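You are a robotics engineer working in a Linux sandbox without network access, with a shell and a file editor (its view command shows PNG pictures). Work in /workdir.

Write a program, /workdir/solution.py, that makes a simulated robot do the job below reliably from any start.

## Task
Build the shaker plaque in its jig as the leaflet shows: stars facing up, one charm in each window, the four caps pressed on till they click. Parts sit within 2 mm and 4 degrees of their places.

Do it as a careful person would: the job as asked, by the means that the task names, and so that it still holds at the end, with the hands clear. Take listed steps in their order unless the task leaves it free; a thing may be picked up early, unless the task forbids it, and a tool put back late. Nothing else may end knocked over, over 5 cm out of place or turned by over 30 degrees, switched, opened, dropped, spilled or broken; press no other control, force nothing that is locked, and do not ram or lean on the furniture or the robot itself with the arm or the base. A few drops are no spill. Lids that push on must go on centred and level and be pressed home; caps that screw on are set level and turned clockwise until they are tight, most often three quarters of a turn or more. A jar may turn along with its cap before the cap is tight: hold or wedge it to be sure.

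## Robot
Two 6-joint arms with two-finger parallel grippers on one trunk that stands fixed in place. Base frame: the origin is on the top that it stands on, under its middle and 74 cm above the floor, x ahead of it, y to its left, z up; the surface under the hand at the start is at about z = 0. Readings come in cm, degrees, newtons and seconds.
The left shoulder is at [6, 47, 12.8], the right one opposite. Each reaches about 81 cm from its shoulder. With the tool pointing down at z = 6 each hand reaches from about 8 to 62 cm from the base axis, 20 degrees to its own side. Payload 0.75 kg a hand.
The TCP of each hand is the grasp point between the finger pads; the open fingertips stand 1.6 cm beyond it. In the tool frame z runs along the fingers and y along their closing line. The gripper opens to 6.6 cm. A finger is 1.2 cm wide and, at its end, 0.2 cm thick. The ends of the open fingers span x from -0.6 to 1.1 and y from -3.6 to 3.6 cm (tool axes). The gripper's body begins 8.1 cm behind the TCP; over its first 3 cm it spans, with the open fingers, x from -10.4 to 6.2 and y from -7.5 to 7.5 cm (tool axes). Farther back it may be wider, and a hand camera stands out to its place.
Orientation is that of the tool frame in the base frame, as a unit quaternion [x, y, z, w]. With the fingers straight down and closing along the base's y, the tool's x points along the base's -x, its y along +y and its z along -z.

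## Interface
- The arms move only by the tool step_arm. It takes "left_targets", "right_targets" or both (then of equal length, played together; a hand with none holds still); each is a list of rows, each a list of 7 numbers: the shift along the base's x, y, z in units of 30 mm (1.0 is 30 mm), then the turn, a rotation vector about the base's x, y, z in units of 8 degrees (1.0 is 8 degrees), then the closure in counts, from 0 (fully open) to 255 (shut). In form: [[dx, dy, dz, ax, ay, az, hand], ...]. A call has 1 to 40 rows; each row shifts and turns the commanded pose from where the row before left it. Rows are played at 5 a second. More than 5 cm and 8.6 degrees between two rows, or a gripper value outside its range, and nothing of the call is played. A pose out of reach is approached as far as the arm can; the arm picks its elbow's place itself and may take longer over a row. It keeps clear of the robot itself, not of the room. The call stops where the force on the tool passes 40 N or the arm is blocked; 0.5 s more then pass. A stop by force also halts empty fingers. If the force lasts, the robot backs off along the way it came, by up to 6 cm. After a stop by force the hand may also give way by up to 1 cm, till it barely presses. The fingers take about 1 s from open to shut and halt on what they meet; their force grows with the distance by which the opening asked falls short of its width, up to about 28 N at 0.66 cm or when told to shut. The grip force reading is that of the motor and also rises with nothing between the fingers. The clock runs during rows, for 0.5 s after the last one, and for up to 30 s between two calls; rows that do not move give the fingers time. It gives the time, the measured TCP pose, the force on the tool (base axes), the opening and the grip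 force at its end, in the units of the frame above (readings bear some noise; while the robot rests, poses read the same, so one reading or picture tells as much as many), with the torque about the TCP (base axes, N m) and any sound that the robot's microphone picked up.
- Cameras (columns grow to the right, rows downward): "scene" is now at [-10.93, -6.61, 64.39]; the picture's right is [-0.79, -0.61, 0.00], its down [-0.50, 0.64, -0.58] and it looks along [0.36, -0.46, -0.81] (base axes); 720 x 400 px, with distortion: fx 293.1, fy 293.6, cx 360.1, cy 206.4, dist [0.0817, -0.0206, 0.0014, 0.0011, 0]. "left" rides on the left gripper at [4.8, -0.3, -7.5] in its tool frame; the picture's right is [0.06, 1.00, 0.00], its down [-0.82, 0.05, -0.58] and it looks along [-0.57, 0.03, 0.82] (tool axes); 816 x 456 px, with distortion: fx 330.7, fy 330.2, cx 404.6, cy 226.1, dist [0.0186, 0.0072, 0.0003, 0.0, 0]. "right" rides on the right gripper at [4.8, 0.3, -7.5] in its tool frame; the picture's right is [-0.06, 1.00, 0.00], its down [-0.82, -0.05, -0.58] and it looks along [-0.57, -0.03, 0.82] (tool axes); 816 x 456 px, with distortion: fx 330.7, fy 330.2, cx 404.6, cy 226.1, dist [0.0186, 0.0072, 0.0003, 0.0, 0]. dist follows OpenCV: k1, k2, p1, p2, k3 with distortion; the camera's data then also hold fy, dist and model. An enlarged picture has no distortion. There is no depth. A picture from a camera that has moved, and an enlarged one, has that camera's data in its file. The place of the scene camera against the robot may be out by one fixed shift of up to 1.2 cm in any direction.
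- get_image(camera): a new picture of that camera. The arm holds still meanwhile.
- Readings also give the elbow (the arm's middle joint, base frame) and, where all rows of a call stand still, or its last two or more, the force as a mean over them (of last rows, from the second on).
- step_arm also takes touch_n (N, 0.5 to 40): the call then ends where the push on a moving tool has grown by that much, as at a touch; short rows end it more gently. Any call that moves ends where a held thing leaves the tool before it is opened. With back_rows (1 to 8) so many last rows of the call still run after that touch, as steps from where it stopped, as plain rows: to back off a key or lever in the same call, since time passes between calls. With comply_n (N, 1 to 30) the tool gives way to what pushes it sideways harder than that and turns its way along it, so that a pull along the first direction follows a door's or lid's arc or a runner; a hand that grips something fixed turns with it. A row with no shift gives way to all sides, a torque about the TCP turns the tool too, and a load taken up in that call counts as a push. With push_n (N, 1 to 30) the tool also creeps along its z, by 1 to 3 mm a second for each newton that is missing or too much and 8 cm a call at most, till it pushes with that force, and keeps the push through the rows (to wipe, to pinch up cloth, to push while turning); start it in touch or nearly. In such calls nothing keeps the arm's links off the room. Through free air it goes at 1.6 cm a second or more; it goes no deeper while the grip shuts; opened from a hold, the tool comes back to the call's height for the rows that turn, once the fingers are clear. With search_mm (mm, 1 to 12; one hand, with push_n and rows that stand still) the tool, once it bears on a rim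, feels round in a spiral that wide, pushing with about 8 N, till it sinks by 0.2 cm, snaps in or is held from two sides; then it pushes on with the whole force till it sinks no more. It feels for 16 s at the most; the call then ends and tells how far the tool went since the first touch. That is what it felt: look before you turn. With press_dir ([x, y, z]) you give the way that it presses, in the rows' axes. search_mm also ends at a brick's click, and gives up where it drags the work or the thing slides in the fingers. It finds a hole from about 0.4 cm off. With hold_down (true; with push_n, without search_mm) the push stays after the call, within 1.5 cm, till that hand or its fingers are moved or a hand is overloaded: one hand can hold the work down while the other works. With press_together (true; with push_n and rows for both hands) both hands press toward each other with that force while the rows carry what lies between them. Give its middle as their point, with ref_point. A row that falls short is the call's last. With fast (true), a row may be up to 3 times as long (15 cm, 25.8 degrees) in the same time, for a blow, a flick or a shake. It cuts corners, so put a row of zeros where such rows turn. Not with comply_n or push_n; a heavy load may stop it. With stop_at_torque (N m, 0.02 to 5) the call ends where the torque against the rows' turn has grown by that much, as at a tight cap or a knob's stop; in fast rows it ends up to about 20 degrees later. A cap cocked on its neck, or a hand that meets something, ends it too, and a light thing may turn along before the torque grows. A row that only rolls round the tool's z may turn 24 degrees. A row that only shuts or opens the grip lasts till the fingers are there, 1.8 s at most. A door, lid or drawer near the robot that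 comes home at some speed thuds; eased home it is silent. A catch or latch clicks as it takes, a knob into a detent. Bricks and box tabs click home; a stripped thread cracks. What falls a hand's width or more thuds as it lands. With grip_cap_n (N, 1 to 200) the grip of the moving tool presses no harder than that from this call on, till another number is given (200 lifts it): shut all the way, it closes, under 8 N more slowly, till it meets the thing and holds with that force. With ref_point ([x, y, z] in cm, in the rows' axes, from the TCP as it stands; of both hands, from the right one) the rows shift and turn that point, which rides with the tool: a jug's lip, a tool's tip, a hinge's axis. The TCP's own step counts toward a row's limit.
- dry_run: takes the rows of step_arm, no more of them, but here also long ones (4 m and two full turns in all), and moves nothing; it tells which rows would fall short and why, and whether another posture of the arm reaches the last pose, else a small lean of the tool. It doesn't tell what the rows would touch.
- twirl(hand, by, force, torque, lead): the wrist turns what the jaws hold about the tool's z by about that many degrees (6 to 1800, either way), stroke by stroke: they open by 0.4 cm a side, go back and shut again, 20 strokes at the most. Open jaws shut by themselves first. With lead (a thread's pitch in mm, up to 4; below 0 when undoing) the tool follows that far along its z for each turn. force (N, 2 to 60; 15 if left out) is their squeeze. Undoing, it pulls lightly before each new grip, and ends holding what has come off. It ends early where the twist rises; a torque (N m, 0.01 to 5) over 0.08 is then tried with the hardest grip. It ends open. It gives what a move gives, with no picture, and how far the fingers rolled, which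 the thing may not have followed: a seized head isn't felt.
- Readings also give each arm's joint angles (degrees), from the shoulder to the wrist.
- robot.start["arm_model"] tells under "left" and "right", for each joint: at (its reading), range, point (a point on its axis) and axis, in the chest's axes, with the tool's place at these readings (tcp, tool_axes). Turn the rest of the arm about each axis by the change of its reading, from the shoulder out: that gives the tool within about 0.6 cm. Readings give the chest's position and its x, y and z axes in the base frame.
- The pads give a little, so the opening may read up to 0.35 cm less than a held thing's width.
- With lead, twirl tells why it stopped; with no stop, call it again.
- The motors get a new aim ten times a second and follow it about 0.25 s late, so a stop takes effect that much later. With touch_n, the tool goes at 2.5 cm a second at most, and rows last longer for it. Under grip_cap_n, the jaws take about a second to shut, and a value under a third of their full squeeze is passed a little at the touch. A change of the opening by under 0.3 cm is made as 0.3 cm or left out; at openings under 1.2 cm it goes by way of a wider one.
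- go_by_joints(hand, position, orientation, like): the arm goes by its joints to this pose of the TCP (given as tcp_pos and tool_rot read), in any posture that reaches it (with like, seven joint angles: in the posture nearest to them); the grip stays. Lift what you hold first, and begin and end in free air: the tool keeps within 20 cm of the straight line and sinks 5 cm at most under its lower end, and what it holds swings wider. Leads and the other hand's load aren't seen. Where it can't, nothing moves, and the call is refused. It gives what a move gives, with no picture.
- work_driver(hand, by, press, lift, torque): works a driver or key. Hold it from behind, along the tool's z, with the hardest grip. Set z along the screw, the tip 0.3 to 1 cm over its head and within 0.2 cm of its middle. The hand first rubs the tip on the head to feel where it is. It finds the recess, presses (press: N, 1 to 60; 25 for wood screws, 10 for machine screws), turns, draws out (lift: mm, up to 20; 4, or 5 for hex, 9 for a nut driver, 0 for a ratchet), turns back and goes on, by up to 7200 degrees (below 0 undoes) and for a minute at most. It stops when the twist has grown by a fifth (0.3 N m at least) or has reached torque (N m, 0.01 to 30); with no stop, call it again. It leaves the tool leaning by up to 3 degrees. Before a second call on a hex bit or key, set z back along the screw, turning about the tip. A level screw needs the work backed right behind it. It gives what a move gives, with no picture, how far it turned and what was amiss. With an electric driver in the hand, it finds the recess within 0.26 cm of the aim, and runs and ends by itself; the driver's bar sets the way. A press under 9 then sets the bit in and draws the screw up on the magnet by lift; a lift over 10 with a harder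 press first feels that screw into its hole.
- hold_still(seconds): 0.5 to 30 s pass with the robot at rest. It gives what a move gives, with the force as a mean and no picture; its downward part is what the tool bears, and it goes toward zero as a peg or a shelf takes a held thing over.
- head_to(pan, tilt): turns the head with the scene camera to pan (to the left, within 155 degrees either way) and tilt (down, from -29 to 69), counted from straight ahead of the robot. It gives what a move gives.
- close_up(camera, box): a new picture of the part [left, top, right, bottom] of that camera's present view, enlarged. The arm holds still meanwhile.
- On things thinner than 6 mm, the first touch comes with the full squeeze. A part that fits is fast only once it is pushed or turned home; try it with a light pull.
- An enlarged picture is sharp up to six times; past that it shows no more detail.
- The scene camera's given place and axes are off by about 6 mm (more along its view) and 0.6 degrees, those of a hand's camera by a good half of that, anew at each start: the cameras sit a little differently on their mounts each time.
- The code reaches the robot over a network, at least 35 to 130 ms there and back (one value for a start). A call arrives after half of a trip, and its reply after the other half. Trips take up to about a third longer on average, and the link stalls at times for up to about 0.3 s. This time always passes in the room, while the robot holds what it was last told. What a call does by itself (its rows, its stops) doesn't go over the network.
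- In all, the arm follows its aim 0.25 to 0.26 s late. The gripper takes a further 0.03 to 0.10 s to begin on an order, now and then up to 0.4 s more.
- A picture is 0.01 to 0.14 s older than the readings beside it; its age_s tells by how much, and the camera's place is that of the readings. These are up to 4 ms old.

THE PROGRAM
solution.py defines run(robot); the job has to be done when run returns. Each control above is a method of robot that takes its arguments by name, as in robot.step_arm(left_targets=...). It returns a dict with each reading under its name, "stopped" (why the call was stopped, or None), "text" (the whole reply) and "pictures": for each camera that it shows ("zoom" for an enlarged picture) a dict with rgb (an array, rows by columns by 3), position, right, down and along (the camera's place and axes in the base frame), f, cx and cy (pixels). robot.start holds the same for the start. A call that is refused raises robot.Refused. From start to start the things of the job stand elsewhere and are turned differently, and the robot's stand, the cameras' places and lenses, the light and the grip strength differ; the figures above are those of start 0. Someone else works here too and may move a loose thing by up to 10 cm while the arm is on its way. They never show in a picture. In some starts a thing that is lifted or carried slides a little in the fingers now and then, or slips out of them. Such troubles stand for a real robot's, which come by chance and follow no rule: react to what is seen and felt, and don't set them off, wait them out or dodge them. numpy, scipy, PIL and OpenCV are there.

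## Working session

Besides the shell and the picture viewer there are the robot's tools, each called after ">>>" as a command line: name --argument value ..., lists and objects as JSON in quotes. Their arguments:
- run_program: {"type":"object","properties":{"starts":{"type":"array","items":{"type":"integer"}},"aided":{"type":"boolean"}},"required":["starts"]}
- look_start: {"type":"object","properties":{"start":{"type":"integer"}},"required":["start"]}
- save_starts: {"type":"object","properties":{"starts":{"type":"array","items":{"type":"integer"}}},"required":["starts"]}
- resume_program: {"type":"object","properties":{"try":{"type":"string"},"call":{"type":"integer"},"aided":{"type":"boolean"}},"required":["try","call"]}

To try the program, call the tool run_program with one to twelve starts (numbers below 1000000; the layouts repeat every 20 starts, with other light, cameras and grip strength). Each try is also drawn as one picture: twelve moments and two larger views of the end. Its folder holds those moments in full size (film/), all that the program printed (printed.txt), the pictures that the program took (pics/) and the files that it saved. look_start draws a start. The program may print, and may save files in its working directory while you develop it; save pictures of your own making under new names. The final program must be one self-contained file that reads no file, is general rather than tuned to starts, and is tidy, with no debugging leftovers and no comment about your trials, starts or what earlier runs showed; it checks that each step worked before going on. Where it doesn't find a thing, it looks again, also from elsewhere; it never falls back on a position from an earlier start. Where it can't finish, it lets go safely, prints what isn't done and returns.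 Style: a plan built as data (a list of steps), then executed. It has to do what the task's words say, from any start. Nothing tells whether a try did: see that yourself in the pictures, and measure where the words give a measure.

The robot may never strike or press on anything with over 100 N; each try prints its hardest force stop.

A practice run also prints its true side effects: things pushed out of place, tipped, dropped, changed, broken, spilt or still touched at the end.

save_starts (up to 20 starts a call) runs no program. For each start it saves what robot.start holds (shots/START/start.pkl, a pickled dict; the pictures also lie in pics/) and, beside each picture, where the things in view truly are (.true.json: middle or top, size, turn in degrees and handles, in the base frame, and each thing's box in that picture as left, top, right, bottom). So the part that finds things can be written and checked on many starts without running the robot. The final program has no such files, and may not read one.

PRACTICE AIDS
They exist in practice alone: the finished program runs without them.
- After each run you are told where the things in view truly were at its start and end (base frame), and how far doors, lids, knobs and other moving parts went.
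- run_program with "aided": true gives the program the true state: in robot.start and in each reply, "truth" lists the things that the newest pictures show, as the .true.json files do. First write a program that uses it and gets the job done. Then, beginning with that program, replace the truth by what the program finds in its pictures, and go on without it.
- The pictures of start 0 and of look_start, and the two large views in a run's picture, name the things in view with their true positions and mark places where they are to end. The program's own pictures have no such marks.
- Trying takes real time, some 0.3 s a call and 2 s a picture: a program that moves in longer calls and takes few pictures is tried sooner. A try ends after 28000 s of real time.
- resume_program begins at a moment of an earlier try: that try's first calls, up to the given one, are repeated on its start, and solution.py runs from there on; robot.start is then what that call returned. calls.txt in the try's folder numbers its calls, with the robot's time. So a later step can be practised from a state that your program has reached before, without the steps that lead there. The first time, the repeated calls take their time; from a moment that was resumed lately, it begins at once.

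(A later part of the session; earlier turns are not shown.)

```bash
cd /workdir; ls -R runs/002_start0; head -c 2500 runs/002_start0/printed.txt; cat runs/002_start0/calls.txt; python3 -c "
import cv2, numpy as np, glob
fs=sorted(glob.glob('runs/002_start0/pics/*zoom*.png'))
ims=[cv2.imread(f) for f in fs]
print([i.shape for i in ims])
ims=[cv2.resize(i,(720,399)) for i in ims]
cv2.imwrite('work/a.png',np.vstack([np.hstack(ims[i:i+2]) for i in (0,2)]))
cv2.imwrite('work/b.png',np.vstack([np.hstack(ims[i:i+2]) for i in (4,6,8)]))
"
```

```text
runs/002_start0:
calls.txt
film
film.png
pics
printed.txt
solution.py

runs/002_start0/film:
00_0s.png
01_0s.png
02_0s.png
03_2s.png
04_2s.png
05_2s.png
06_2s.png
07_2s.png
08_2s.png
09_3s.png
10_3s.png
11_3s.png

runs/002_start0/pics:
000_left.json
000_left.png
000_right.json
000_right.png
000_scene.json
000_scene.png
002_scene.json
002_scene.png
003_zoom.json
003_zoom.png
004_zoom.json
004_zoom.png
005_zoom.json
005_zoom.png
006_zoom.json
006_zoom.png
007_zoom.json
007_zoom.png
008_zoom.json
008_zoom.png
009_zoom.json
009_zoom.png
010_zoom.json
010_zoom.png
011_zoom.json
011_zoom.png
012_zoom.json
012_zoom.png
dict_keys(['stopped', 'text', 'time_s', 'left_tcp_pos', 'left_tool_rot', 'left_ft_force', 'left_wrist_torque', 'left_gripper_width', 'left_grasp_force', 'left_joint angles', 'left_elbow', 'right_tcp_pos', 'right_tool_rot', 'right_ft_force', 'right_wrist_torque', 'right_gripper_width', 'right_grasp_force', 'right_joint angles', 'right_elbow', 'chest position', 'chest axes', 'head pan, tilt', 'truth', 'pictures'])
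time_s: 1.4
left_tcp_pos: [39.56, 46.97, 20.35]
left_tool_rot: [0.003, 1.0, 0.001, -0.007]
left_ft_force: [-1.1, -0.3, -0.2]
left_wrist_torque: [0.01, -0.08, 0.01]
left_gripper_width: 6.6
left_grasp_force: 0.1
left_joint angles: [0.2, -3.8, 0.0, 99.2, -0.1, 85.5, -0.2]
left_elbow: [9.98, 47.02, 43.11]
right_tcp_pos: [28.3, -42.15, 30.56]
right_tool_rot: [-0.001, 1.0, -0.002, -0.005]
right_ft_force: [0.2, 0.8, 0.5]
right_wrist_torque: [0.02, 0.01, -0.01]
right_gripper_width: 6.6
right_grasp_force: 0.1
right_joint angles: [12.3, -22.4, 0.0, 97.5, -0.1, 105.6, 12.2]
right_elbow: [0.2, -48.3, 42.81]
chest position: [-0.0, -0.01, 12.79]
chest axes: [[1.0, 0.0, 0.0], [0.0, 1.0, 0.0], [0.0, 0.0, 1.0]]
head pan, tilt: [-25.1, 44.9]
dict_keys(['stopped', 'text', 'taken', 'truth', 'pictures'])
taken
{'position': array([-7.48, -3.98, 65.85]), 'right': array([-0.4233, -0.906 ,  0.    ]), 'down': array([-0.6397,  0.2989, -0.7081]), 'along': array([ 0.6415, -0.2998, -0.7061]), 'f': 592.5, 'cx': 374.0, 'cy': 286.7, 'age_s': 0.11, 'rgb': (399, 720, 3)}
2.02 times; it has an f, cx and cy of its own
{'position': array([-7.48, -3.98, 65.85]), 'right': array([-0.4233, -0.906 ,  0.    ]), 'down': array([-0.6397,  0.2989, -0.7081]), 'along': array([ 0.6415, -0.2998, -0.7061]), 'f': 1327.7, 'cx': 409.6, 'cy': 488.5, 'age_s': 0.12, 'rgb': (399, 720, 3)}
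4.53 times; it has an f, cx and cy of its own
{'position': array([-7.48, -3.98, 65.85]), 'right': array([-0.4233, -0.906 ,  0.    ]), 'down': array([-0.6397,  0.2989, -0.7081]), 'along': array([ 0.6415, -0.2998, -0.7061]), 'f': 1326.5, 'cx': 391.8, 'cy': 372.0, 'age_s': 0.12, 'rgb': (399, 720, 3)}
4.53 times; it has an f, cx and cy of its own
{'position': array([-7.48, -3.98, 65.85]), 'right': array([-0.4233, -0.906 ,  0.    ]), 'down': array([-0.6397,  0.2989, -0.7081]), 'along': array([ 0.6415, -0.2998, -0.7061]), 'f': 1326.5, 'cx': 365.2, 'cy': 259.5, 'age_s': 0.12, 'rgb': (399, 720, 3)}
4.53 times; it has an f, cx and cy of its own
{'position': array([-7.48, -3.98, 65.85]), 'right': array([-0.4233, -0.906 ,  0.    ]), 1 1.4 s head_to
2 1.5 s get_image
3 1.6 s close_up
4 1.7 s close_up
5 1.8 s close_up
6 1.9 s close_up
7 2.0 s close_up
8 2.1 s close_up
9 2.2 s close_up
10 2.3 s close_up
11 2.4 s close_up
12 2.5 s close_up
[(399, 720, 3), (399, 720, 3), (399, 720, 3), (399, 720, 3), (399, 720, 3), (399, 720, 3), (399, 720, 3), (399, 720, 3), (399, 720, 3), (399, 720, 3)]
```

View /workdir/work/a.png

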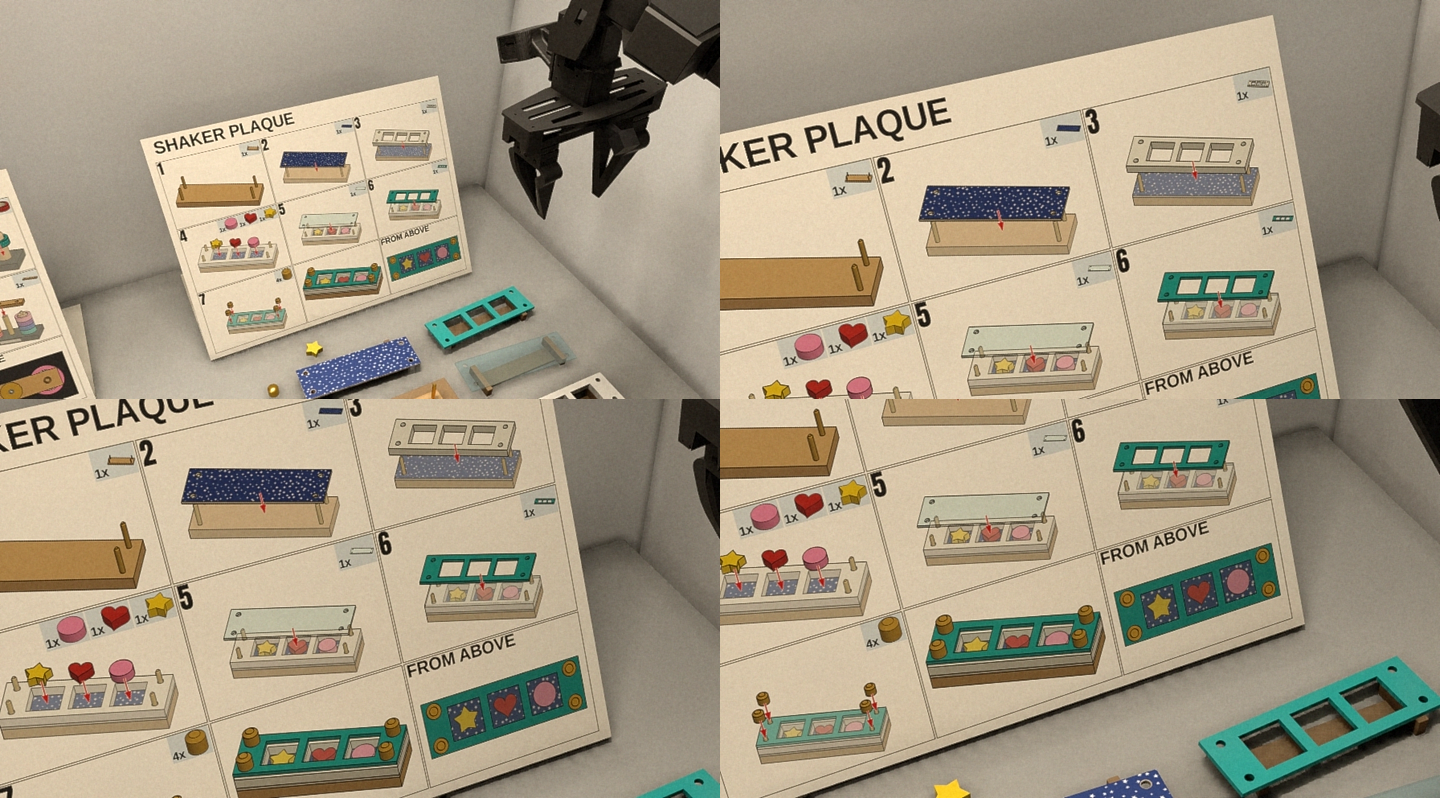

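View /workdir/work/b.png

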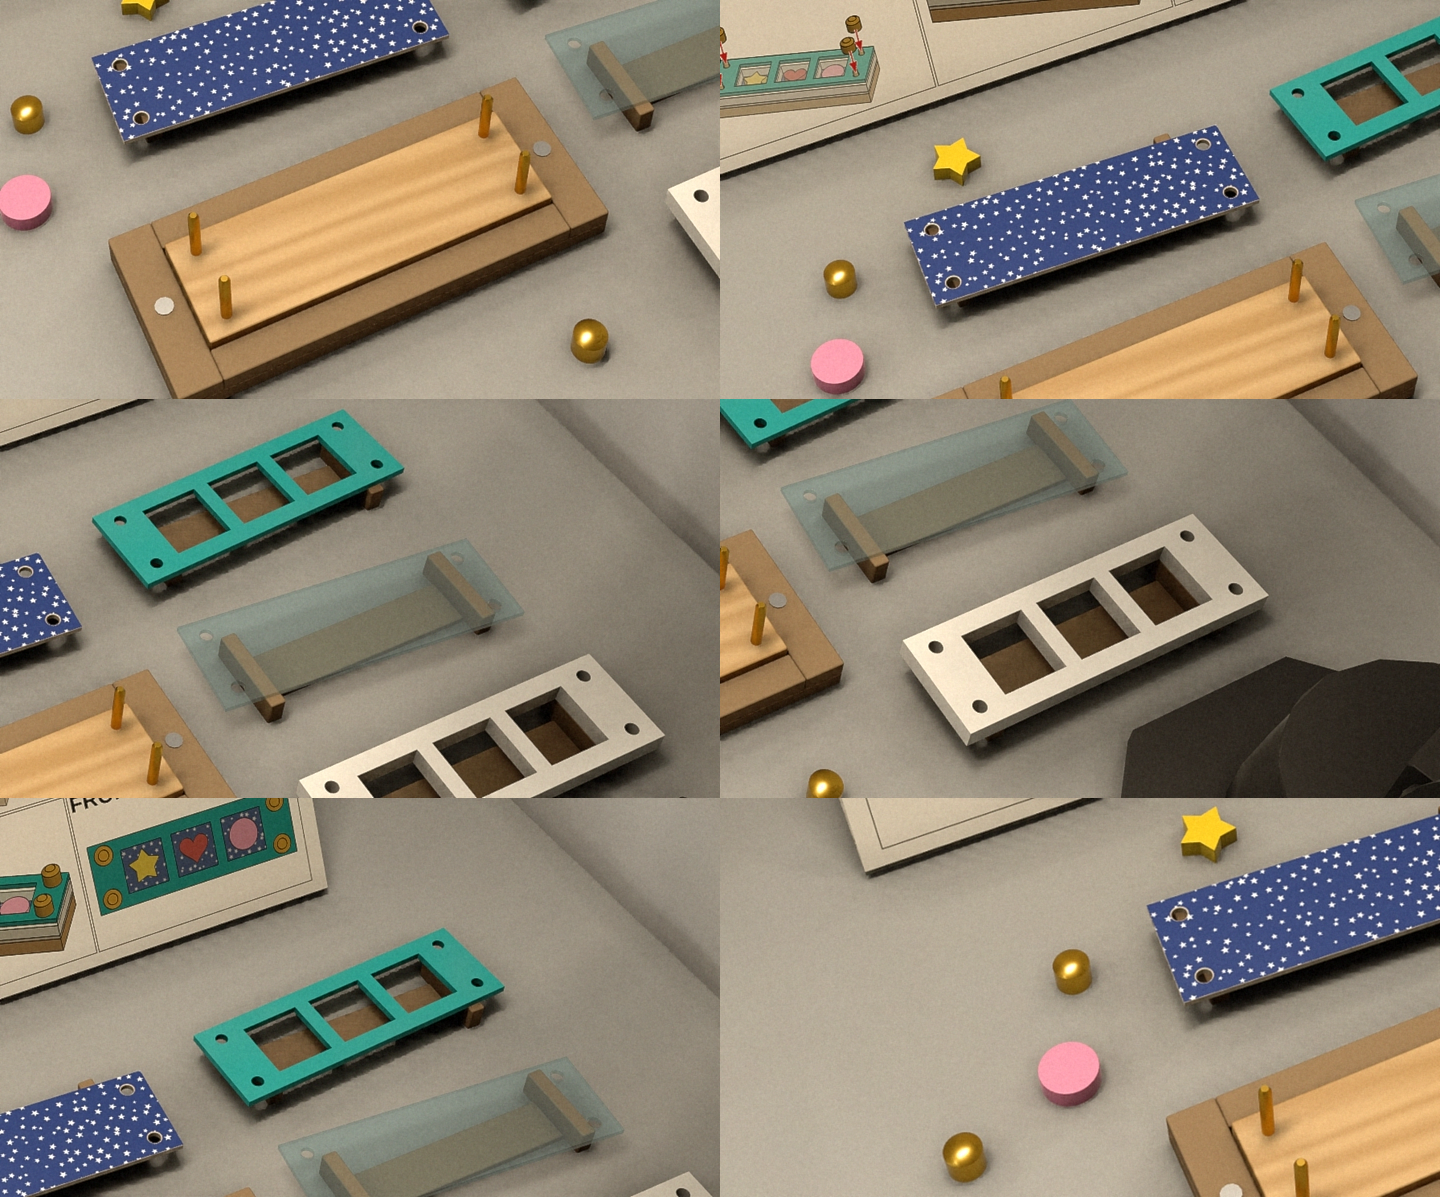

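View /workdir/runs/002_start0/film.png

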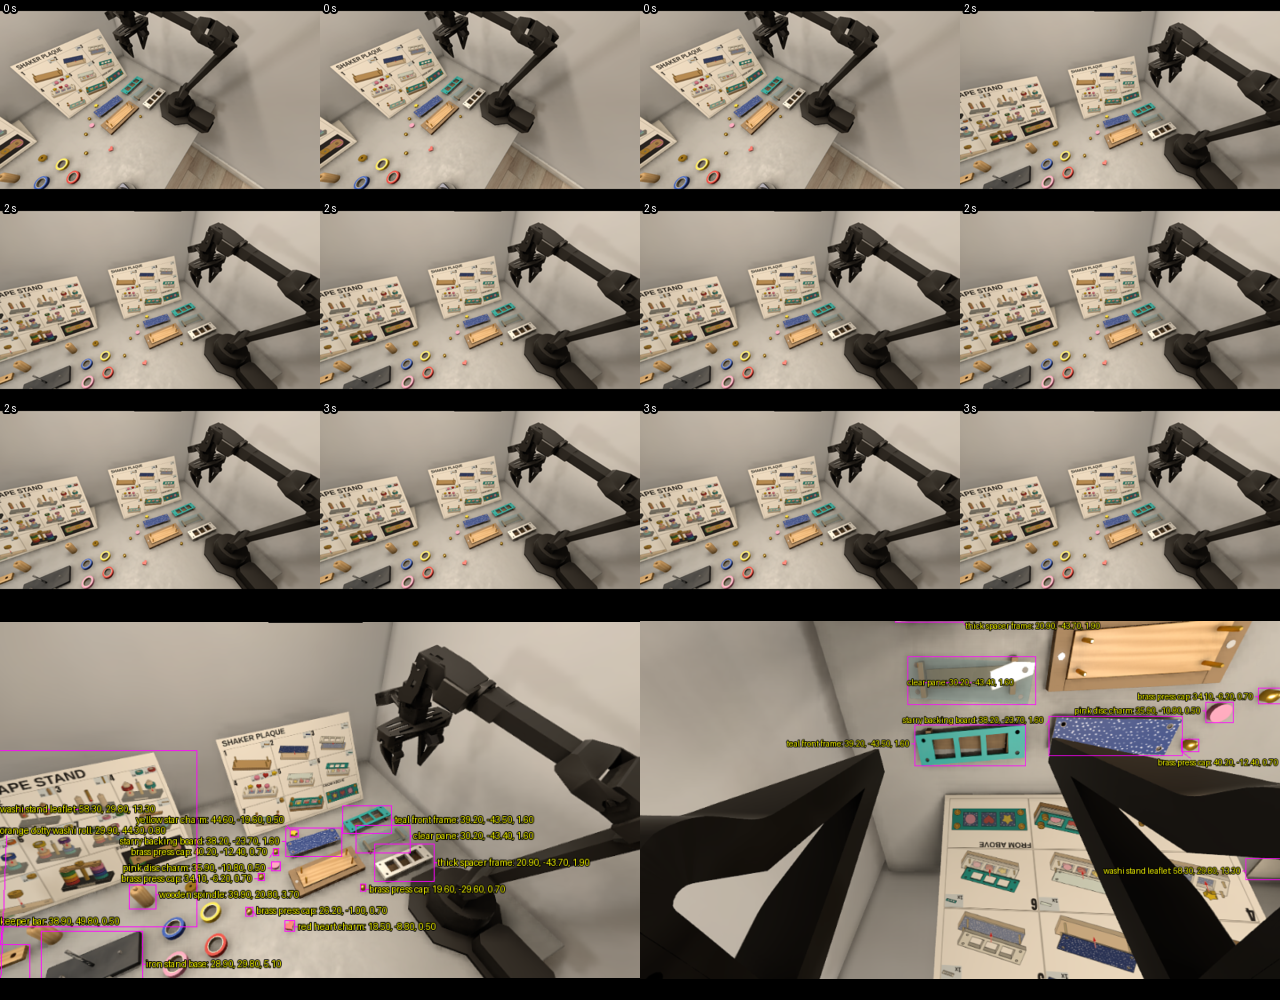

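```bash
cd /workdir; cat > solution.py <<'EOF'
import numpy as np, cv2, pickle
from scipy.spatial.transform import Rotation as Rot
LOG=[]
def down(yaw):
    return Rot.from_euler('z',yaw,degrees=True)*Rot.from_quat([0,1,0,0])
def run(robot):
    s=robot.start
    print(s['truth'])
    st={'p':np.array(s['right_tcp_pos']),'R':Rot.from_quat(s['right_tool_rot']),'r':s,'g':0}
    def show(tag,r):
        e=np.array(r['right_tcp_pos'])-st['p']
        er=(Rot.from_quat(r['right_tool_rot'])*st['R'].inv()).as_rotvec(degrees=True)
        print(tag,'t',r['time_s'],'cmd',st['p'].round(2),'err',e.round(2),er.round(1),'F',r['right_ft_force'],'q',r['right_joint angles'],r['stopped'], list(r.get('pictures',{})))
    def go(p,R,still=0,speed=3.0):
        p=np.array(p,float); d=p-st['p']; w=(R*st['R'].inv()).as_rotvec(degrees=True)
        n=int(max(1,np.ceil(np.linalg.norm(d)/speed),np.ceil(np.linalg.norm(w)/8)))
        rows=[list(d/n/3)+list(w/n/8)+[st['g']]]*n+[[0]*6+[st['g']]]*still
        r=robot.step_arm(right_targets=[[float(x) for x in row] for row in rows])
        st['p']=p; st['R']=R; st['r']=r
        show('go',r); return r
    def pic():
        r=robot.get_image(camera='right')
        LOG.append({'r':{k:v for k,v in st['r'].items() if k!='pictures'},'pic':r['pictures']['right'],'cmd':(st['p'].copy(),st['R'].as_quat())})
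    r=go([33,-23,18],down(0)); print(r['text']); pic()
    r=robot.hold_still(seconds=1); show('hold',r); print(r['text'])
    go([33,-23,18],down(0))
    go([30,-23,12],down(0)); pic()
    for i in range(4): go([30.1+0.1*i,-23,12],down(0))
    for i in range(4): go([30.4,-22.9+0.1*i,12],down(0))
    for i in range(4): go([30.4,-22.7-0.1*i,12],down(0))
    for i in range(4): go([30.4,-23,11.9-0.1*i],down(0))
    for i in range(4): go([30.4,-23,11.7+0.1*i],down(0))
    pic()
    go([28,-23,12],down(45)); pic()
    go([28,-21,12],down(90)); pic()
    go([28,-23,7],down(90)); pic()
    go([28,-23,12],down(0)); 
    go([28,-25,12],down(-90)); pic()
    go([28,-23,7],down(-90)); pic()
    go([28,-23,12],down(-90))
    go([38.2,-23.7,10],down(-90)); pic()
    go([38.2,-23.7,10],down(0)); pic()
    go([39.2,-43.5,10],down(0)); pic()
    go([31,-43.5,10],down(0)); pic()
    go([22,-43.5,10],down(0)); pic()
    go([22,-43.5,10],down(90)); pic()
    robot.get_image(camera='scene')
    pickle.dump(LOG,open('log.pkl','wb'))
EOF
```

```text
(no output)
```

>>> run_program --starts '[0]' --aided true

```text
start 0: the program ran to its end; ended at 48 s after 52 calls; force stops 0; side effects: none; picture: runs/003_start0/film.png
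truly, at the start (base frame, cm): starry backing board middle [38.2, -23.7, 1.6], turned -93.0 degrees; thick spacer frame middle [20.9, -43.7, 1.9], turned -90.0 degrees; clear pane middle [30.2, -43.4, 1.6], turned -95.0 degrees; teal front frame middle [39.2, -43.5, 1.6], turned -86.0 degrees; yellow star charm middle [44.6, -19.6, 0.5], turned -59.0 degrees; red heart charm middle [18.5, -8.8, 0.5], turned -78.0 degrees; pink disc charm middle [35.9, -10.8, 0.5], turned 73.0 degrees; brass press cap middle [40.2, -12.4, 0.7], turned -60.0 degrees; brass press cap middle [19.6, -29.6, 0.7], turned 78.0 degrees; brass press cap middle [34.1, -6.2, 0.7], turned 103.0 degrees; brass press cap middle [26.2, -1.0, 0.7], turned 68.0 degrees; keeper bar middle [38.9, 49.8, 0.5], turned -90.0 degrees; washi stand leaflet middle [58.3, 29.8, 13.3], turned -90.0 degrees; iron stand base middle [28.9, 29.8, 5.1], turned -90.0 degrees; wooden spindle middle [39.9, 20.8, 3.7], turned 90.0 degrees; plaque back middle [27.9, -23.2, 2.8], turned -90.0 degrees
truly, at the end (base frame, cm): starry backing board middle [38.2, -23.7, 1.6], turned -93.0 degrees; thick spacer frame middle [20.9, -43.7, 1.9], turned -90.0 degrees; clear pane middle [30.2, -43.4, 1.6], turned -95.0 degrees; teal front frame middle [39.2, -43.5, 1.6], turned -86.0 degrees; yellow star charm middle [44.6, -19.6, 0.5], turned -59.0 degrees; red heart charm middle [18.5, -8.8, 0.5], turned -78.0 degrees; pink disc charm middle [35.9, -10.8, 0.5], turned 73.0 degrees; brass press cap middle [40.2, -12.4, 0.7], turned -60.0 degrees; brass press cap middle [19.6, -29.6, 0.7], turned 78.0 degrees; brass press cap middle [34.1, -6.2, 0.7], turned 103.0 degrees; brass press cap middle [26.2, -1.0, 0.7], turned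 68.0 degrees; keeper bar middle [38.9, 49.8, 0.5], turned -90.0 degrees; plaque back middle [27.9, -23.2, 2.8], turned -90.0 degrees; washi stand leaflet middle [58.3, 29.8, 13.3], turned -90.0 degrees; iron stand base middle [28.9, 29.8, 5.1], turned -90.0 degrees; wooden spindle middle [39.9, 20.8, 3.7], turned 90.0 degrees
.5, 68.3, 45.4] None []
go t 20.0 cmd [ 30.4 -23.   11.7] err [-0.21  0.03 -0.14] [-0.5 -0.2 -0.2] F [-0.6, -0.2, 0.1] q [45.0, 0.7, 0.0, 111.2, -0.5, 68.3, 45.4] None []
go t 20.8 cmd [ 30.4 -23.   11.8] err [-0.2   0.02 -0.24] [-0.5 -0.2 -0.2] F [-0.6, -0.2, -0.9] q [45.0, 0.7, 0.0, 111.2, -0.5, 68.3, 45.4] None []
go t 21.6 cmd [ 30.4 -23.   11.9] err [-0.24 -0.02 -0.33] [-0.5 -0.1 -0.2] F [0.6, -0.8, -0.1] q [45.0, 0.7, 0.0, 111.2, -0.5, 68.4, 45.4] None []
go t 22.4 cmd [ 30.4 -23.   12. ] err [-0.24 -0.08 -0.42] [-0.7  0.  -0.2] F [-0.2, 0.0, 0.3] q [45.0, 0.7, 0.0, 111.2, -0.5, 68.6, 45.4] None []
go t 24.4 cmd [ 28. -23.  12.] err [ 0.1  -0.11 -0.42] [-0.2  0.5 -0.2] F [1.7, 2.5, -0.8] q [47.1, -1.8, 0.0, 114.1, 0.2, 68.3, 2.2] None []
go t 26.3 cmd [ 28. -21.  12.] err [-0.16 -0.35 -0.2 ] [ 0.   0.6 -0.6] F [-2.5, -1.4, -1.2] q [49.3, 0.0, 0.0, 111.6, 0.5, 68.9, -40.3] None []
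go t 27.4 cmd [ 28. -23.   7.] err [-0.15 -0.06  0.27] [ 0.2  0.4 -0.4] F [0.0, 0.2, 1.0] q [47.3, 1.4, 0.0, 119.4, 0.5, 59.3, -42.6] None []
go t 30.5 cmd [ 28. -23.  12.] err [-0.27 -0.32 -0.69] [-1.3  0.6  0.5] F [0.1, 0.3, -0.9] q [47.7, -1.9, 0.0, 114.9, -0.3, 68.3, 47.3] None []
go t 33.5 cmd [ 28. -25.  12.] err [-0.06  0.03 -0.25] [-1.5  0.8  0.6] F [2.0, 2.1, -0.3] q [45.4, -3.9, 0.0, 116.3, -0.5, 69.2, 135.0] None []
go t 34.6 cmd [ 28. -23.   7.] err [ 0.01 -0.19  0.36] [-1.1  0.3 -0. ] F [-0.2, 0.8, 0.7] q [47.5, 1.9, 0.0, 118.7, -0.5, 60.4, 137.7] None []
go t 35.7 cmd [ 28. -23.  12.] err [-0.19 -0.38 -0.7 ] [-2.   1.2 -0. ] F [0.0, -0.4, -2.4] q [47.6, -1.2, 0.0, 114.1, -0.5, 69.5, 137.8] None []
go t 37.1 cmd [ 38.2 -23.7  10. ] err [-0.46 -0.24 -0.24] [-1.2  0.7 -0.2] F [-2.8, -2.1, 0.0] q [36.3, 11.6, 0.0, 100.4, -0.5, 69.3, 126.6] None []
go t 40.2 cmd [ 38.2 -23.7  10. ] err [-0.2  -0.05 -0.39] [-0.7  0.   0. ] F [2.2, 2.2, -0.1] q [36.2, 11.8, 0.0, 100.5, -0.5, 68.1, 36.4] None []
go t 42.4 cmd [ 39.2 -43.5  10. ] err [-0.09 -0.03 -0.4 ] [-0.2  0.7  0. ] F [2.9, 0.8, -0.3] q [6.1, 1.2, 0.0, 114.7, -0.2, 64.9, 6.1] None []
go t 43.7 cmd [ 31.  -43.5  10. ] err [ 0.01 -0.13 -0.02] [-0.2  0.3  0.1] F [2.3, 0.1, 0.7] q [7.8, -14.0, 0.0, 130.5, -0.2, 63.8, 7.7] None []
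go t 45.0 cmd [ 22.  -43.5  10. ] err [ 0.1  -0.16  0.15] [-0.1 -0.3  0.1] F [1.7, -1.2, -0.4] q [12.0, -33.5, 0.0, 145.0, -0.2, 68.2, 11.9] None []
go t 48.1 cmd [ 22.  -43.5  10. ] err [-0.28 -0.09  0.06] [0.6 0.7 0. ] F [-0.2, 0.4, -0.2] q [11.4, -33.5, 0.0, 145.2, 0.8, 68.9, -79.0] None []
```

```bash
cd /workdir; tail -n +2 runs/003_start0/printed.txt | grep -E '^(go|hold)' | head -21 | cut -c1-170; ls runs/003_start0; python3 -c "
import cv2, numpy as np, glob
fs=sorted(glob.glob('runs/003_start0/pics/*right*.png'))[1:]
print(len(fs))
ims=[cv2.imread(f) for f in fs]
cv2.imwrite('work/a.png',np.vstack([np.hstack([ims[i],ims[j]]) for i,j in ((0,1),(4,5),(6,7))]))
cv2.imwrite('work/b.png',np.vstack([np.hstack([ims[i],ims[j]]) for i,j in ((8,9),(10,11),(12,13))]))
"
```

```text
go t 2.2 cmd [ 33. -23.  18.] err [-0.36 -0.24 -0.29] [-0.7  0.2 -0.1] F [-1.4, -1.5, -1.1] q [41.9, 0.7, 0.0, 99.0, -0.4, 81.0, 42.1] None []
hold t 3.9 cmd [ 33. -23.  18.] err [-0.26 -0.17 -0.22] [-0.6  0.  -0.2] F [-2.3, -1.5, -0.5] q [41.9, 0.8, 0.0, 98.7, -0.4, 80.9, 42.1] None []
go t 4.7 cmd [ 33. -23.  18.] err [-0.25 -0.16 -0.21] [-0.5  0.  -0.2] F [-1.5, -2.1, -0.8] q [41.9, 0.8, 0.0, 98.7, -0.4, 80.9, 42.1] None []
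go t 5.9 cmd [ 30. -23.  12.] err [-0.08 -0.09 -0.44] [-1.   0.5 -0.2] F [2.6, 2.4, 1.1] q [45.2, 0.7, 0.0, 111.2, -0.4, 69.1, 45.6] None []
go t 6.8 cmd [ 30.1 -23.   12. ] err [-0.19 -0.11 -0.46] [-1.   0.5 -0.2] F [1.9, 0.4, -0.1] q [45.2, 0.7, 0.0, 111.3, -0.4, 69.0, 45.6] None []
go t 7.6 cmd [ 30.2 -23.   12. ] err [-0.25 -0.07 -0.46] [-0.9  0.2 -0.2] F [0.9, 2.0, 0.1] q [45.2, 0.7, 0.0, 111.3, -0.4, 68.9, 45.6] None []
go t 8.4 cmd [ 30.3 -23.   12. ] err [-0.35 -0.08 -0.46] [-0.9  0.2 -0.2] F [0.2, 0.8, -0.8] q [45.2, 0.7, 0.0, 111.3, -0.4, 68.9, 45.6] None []
go t 9.2 cmd [ 30.4 -23.   12. ] err [-0.37 -0.13 -0.46] [-0.9  0.2 -0.2] F [0.1, -1.1, 0.4] q [45.1, 0.7, 0.0, 111.3, -0.4, 68.9, 45.4] None []
go t 10.0 cmd [ 30.4 -22.9  12. ] err [-0.37 -0.22 -0.45] [-0.8  0.2 -0.2] F [-1.1, -1.1, -0.4] q [45.1, 0.7, 0.0, 111.3, -0.4, 68.8, 45.4] None []
go t 10.8 cmd [ 30.4 -22.8  12. ] err [-0.28 -0.25 -0.35] [-0.7  0.  -0.2] F [-0.9, -1.7, -1.0] q [45.1, 0.7, 0.0, 111.0, -0.4, 68.9, 45.4] None []
go t 11.6 cmd [ 30.4 -22.7  12. ] err [-0.27 -0.34 -0.34] [-0.7  0.  -0.2] F [-0.2, -0.9, -0.5] q [45.1, 0.7, 0.0, 111.0, -0.4, 68.9, 45.4] None []
go t 12.5 cmd [ 30.4 -22.6  12. ] err [-0.22 -0.28 -0.14] [-0.5 -0.1 -0.2] F [-2.5, -2.1, -1.6] q [45.2, 0.7, 0.0, 110.7, -0.4, 69.0, 45.5] None []
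go t 13.3 cmd [ 30.4 -22.7  12. ] err [-0.22 -0.18 -0.13] [-0.5 -0.1 -0.2] F [-0.3, -1.3, -0.9] q [45.2, 0.7, 0.0, 110.7, -0.5, 69.0, 45.5] None []
go t 14.1 cmd [ 30.4 -22.8  12. ] err [-0.21 -0.08 -0.13] [-0.5 -0.1 -0.2] F [-0.3, 0.9, -0.2] q [45.2, 0.7, 0.0, 110.7, -0.5, 69.0, 45.5] None []
go t 15.0 cmd [ 30.4 -22.9  12. ] err [-0.21  0.02 -0.14] [-0.5 -0.1 -0.2] F [0.0, 0.6, 0.5] q [45.2, 0.7, 0.0, 110.7, -0.5, 69.0, 45.5] None []
go t 15.8 cmd [ 30.4 -23.   12. ] err [-0.16  0.04 -0.17] [-0.5 -0.1 -0.2] F [0.4, 1.1, 0.4] q [45.0, 0.7, 0.0, 110.7, -0.5, 69.0, 45.4] None []
go t 16.6 cmd [ 30.4 -23.   11.9] err [-0.21  0.02 -0.13] [-0.6 -0.1 -0.2] F [0.3, 1.1, 0.1] q [45.0, 0.7, 0.0, 110.8, -0.5, 68.9, 45.4] None []
go t 17.4 cmd [ 30.4 -23.   11.8] err [-0.19  0.03 -0.04] [-0.5 -0.1 -0.2] F [1.1, -0.2, 0.1] q [45.0, 0.7, 0.0, 110.8, -0.5, 68.8, 45.4] None []
go t 18.2 cmd [ 30.4 -23.   11.7] err [-0.2   0.02 -0.04] [-0.5 -0.2 -0.2] F [0.2, 0.7, 0.6] q [45.0, 0.7, 0.0, 111.0, -0.5, 68.5, 45.4] None []
go t 19.0 cmd [ 30.4 -23.   11.6] err [-0.21  0.03 -0.03] [-0.5 -0.2 -0.2] F [0.1, 0.4, -0.1] q [45.0, 0.7, 0.0, 111.2, -0.5, 68.3, 45.4] None []
go t 20.0 cmd [ 30.4 -23.   11.7] err [-0.21  0.03 -0.14] [-0.5 -0.2 -0.2] F [-0.6, -0.2, 0.1] q [45.0, 0.7, 0.0, 111.2, -0.5, 68.3, 45.4] None []
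calls.txt
film
film.png
log.pkl
pics
printed.txt
solution.py
14
```

View /workdir/work/a.png

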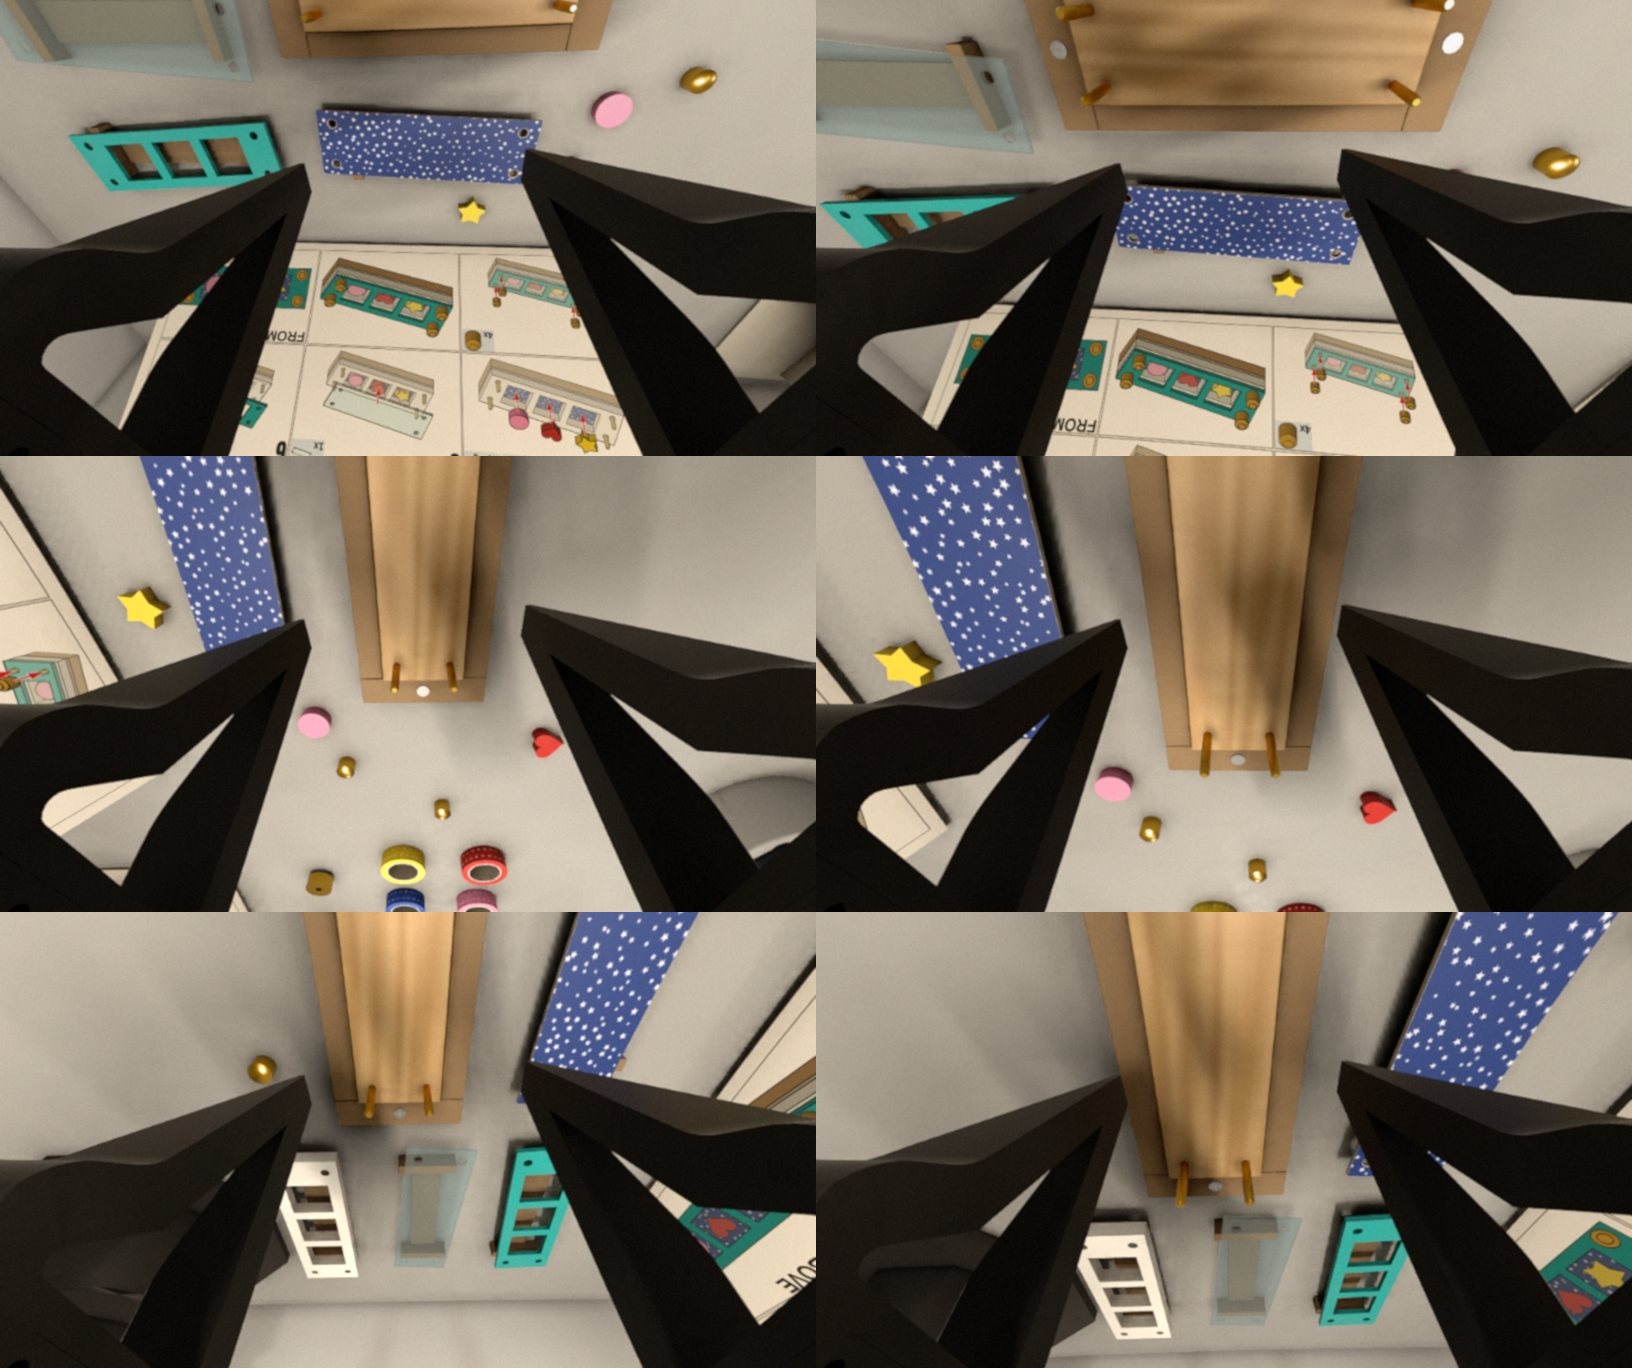

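View /workdir/work/b.png

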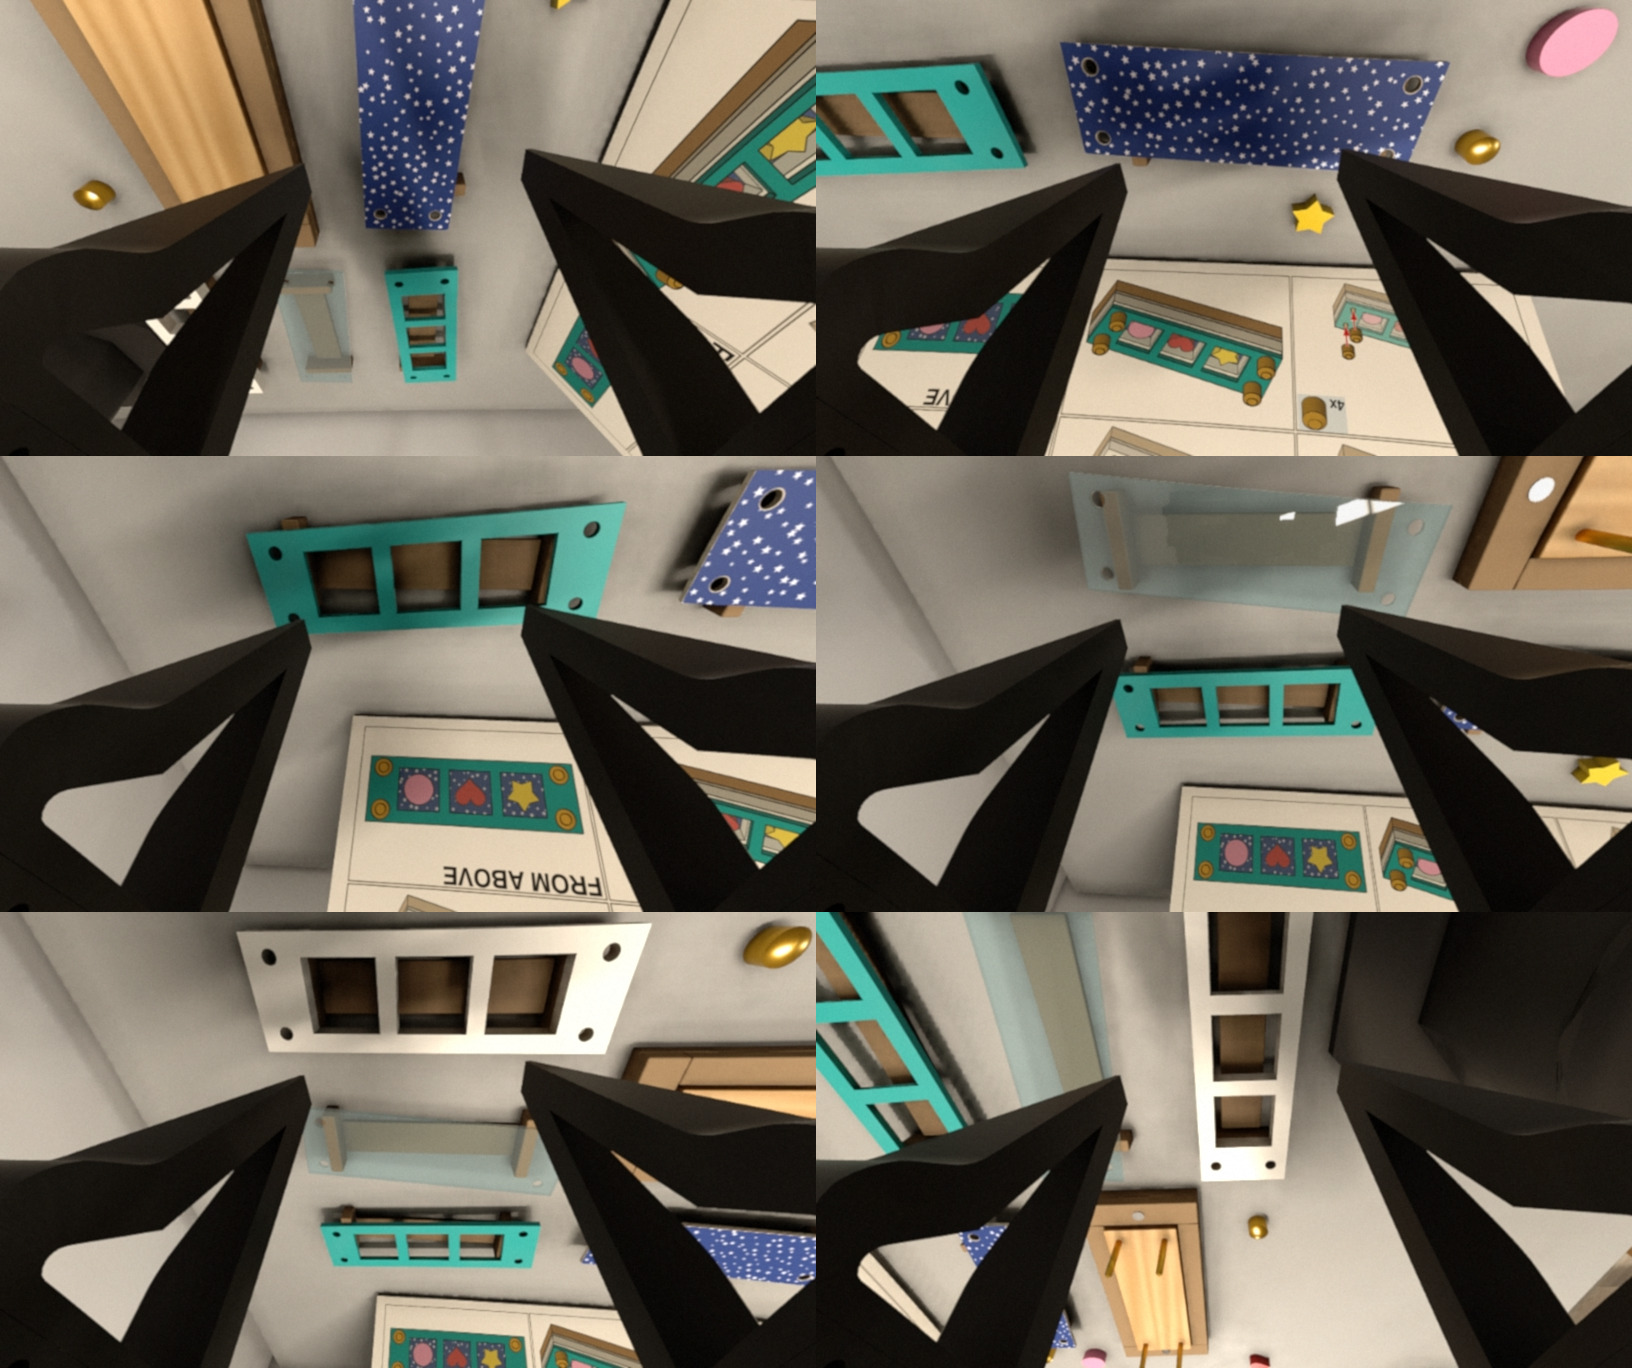

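```bash
cd /workdir; cat > work/util.py <<'EOF'
import numpy as np, cv2, json, pickle
from scipy.spatial.transform import Rotation as Rot
def load(path):
    d=json.load(open(path+'.json'))
    for k in ('position','right','down','along','dist'):
        if k in d: d[k]=np.array(d[k],float)
    d['rgb']=cv2.imread(path+'.png')[:,:,::-1].copy()
    return d
def proj(p,X):
    d=np.asarray(X,float)-p['position']
    x=d@p['right'];y=d@p['down'];z=d@p['along']
    x=x/z;y=y/z
    if 'dist' in p:
        k1,k2,p1,p2,k3=p['dist']; r2=x*x+y*y; g=1+k1*r2+k2*r2*r2+k3*r2**3
        x,y=x*g+2*p1*x*y+p2*(r2+2*x*x), y*g+p1*(r2+2*y*y)+2*p2*x*y
    return np.stack([p['cx']+p['f']*x,p['cy']+p.get('fy',p['f'])*y],-1)
def rect(p,c,yaw,z,L,W,s):
    u,v=np.meshgrid(np.arange(-L/2,L/2,1/s),np.arange(-W/2,W/2,1/s))
    a=np.radians(yaw); v=-v
    X=np.stack([c[0]+u*np.cos(a)-v*np.sin(a),c[1]+u*np.sin(a)+v*np.cos(a),u*0+z],-1)
    m=proj(p,X).astype(np.float32)
    return cv2.remap(p['rgb'],m[...,0],m[...,1],cv2.INTER_CUBIC)
def grid(im,s):
    im=im.copy();h,w=im.shape[:2]
    for i in range(-30,31):
        x=int(w/2+i*s); y=int(h/2+i*s)
        cv2.line(im,(x,0),(x,12 if i else 25),(255,0,0),1); cv2.line(im,(0,y),(12 if i else 25,y),(255,0,0),1)
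    return im
def save(n,im): cv2.imwrite(n,im[:,:,::-1])
EOF
python3 -c "
import sys; sys.path.insert(0,'work')
from util import *
P=lambda i: load(f'runs/002_start0/pics/{i:03d}_zoom')
s=60
ims=[rect(P(7),(27.9,-23.2),-90,1.6,24,11,s),rect(P(8),(38.2,-23.7),-93,1.7,24,7,s),rect(P(10),(20.9,-43.7),-90,2.4,24,7,s)]
save('work/a.png',np.vstack([grid(i,s) for i in ims]))
"
```

```text
(no output)
```

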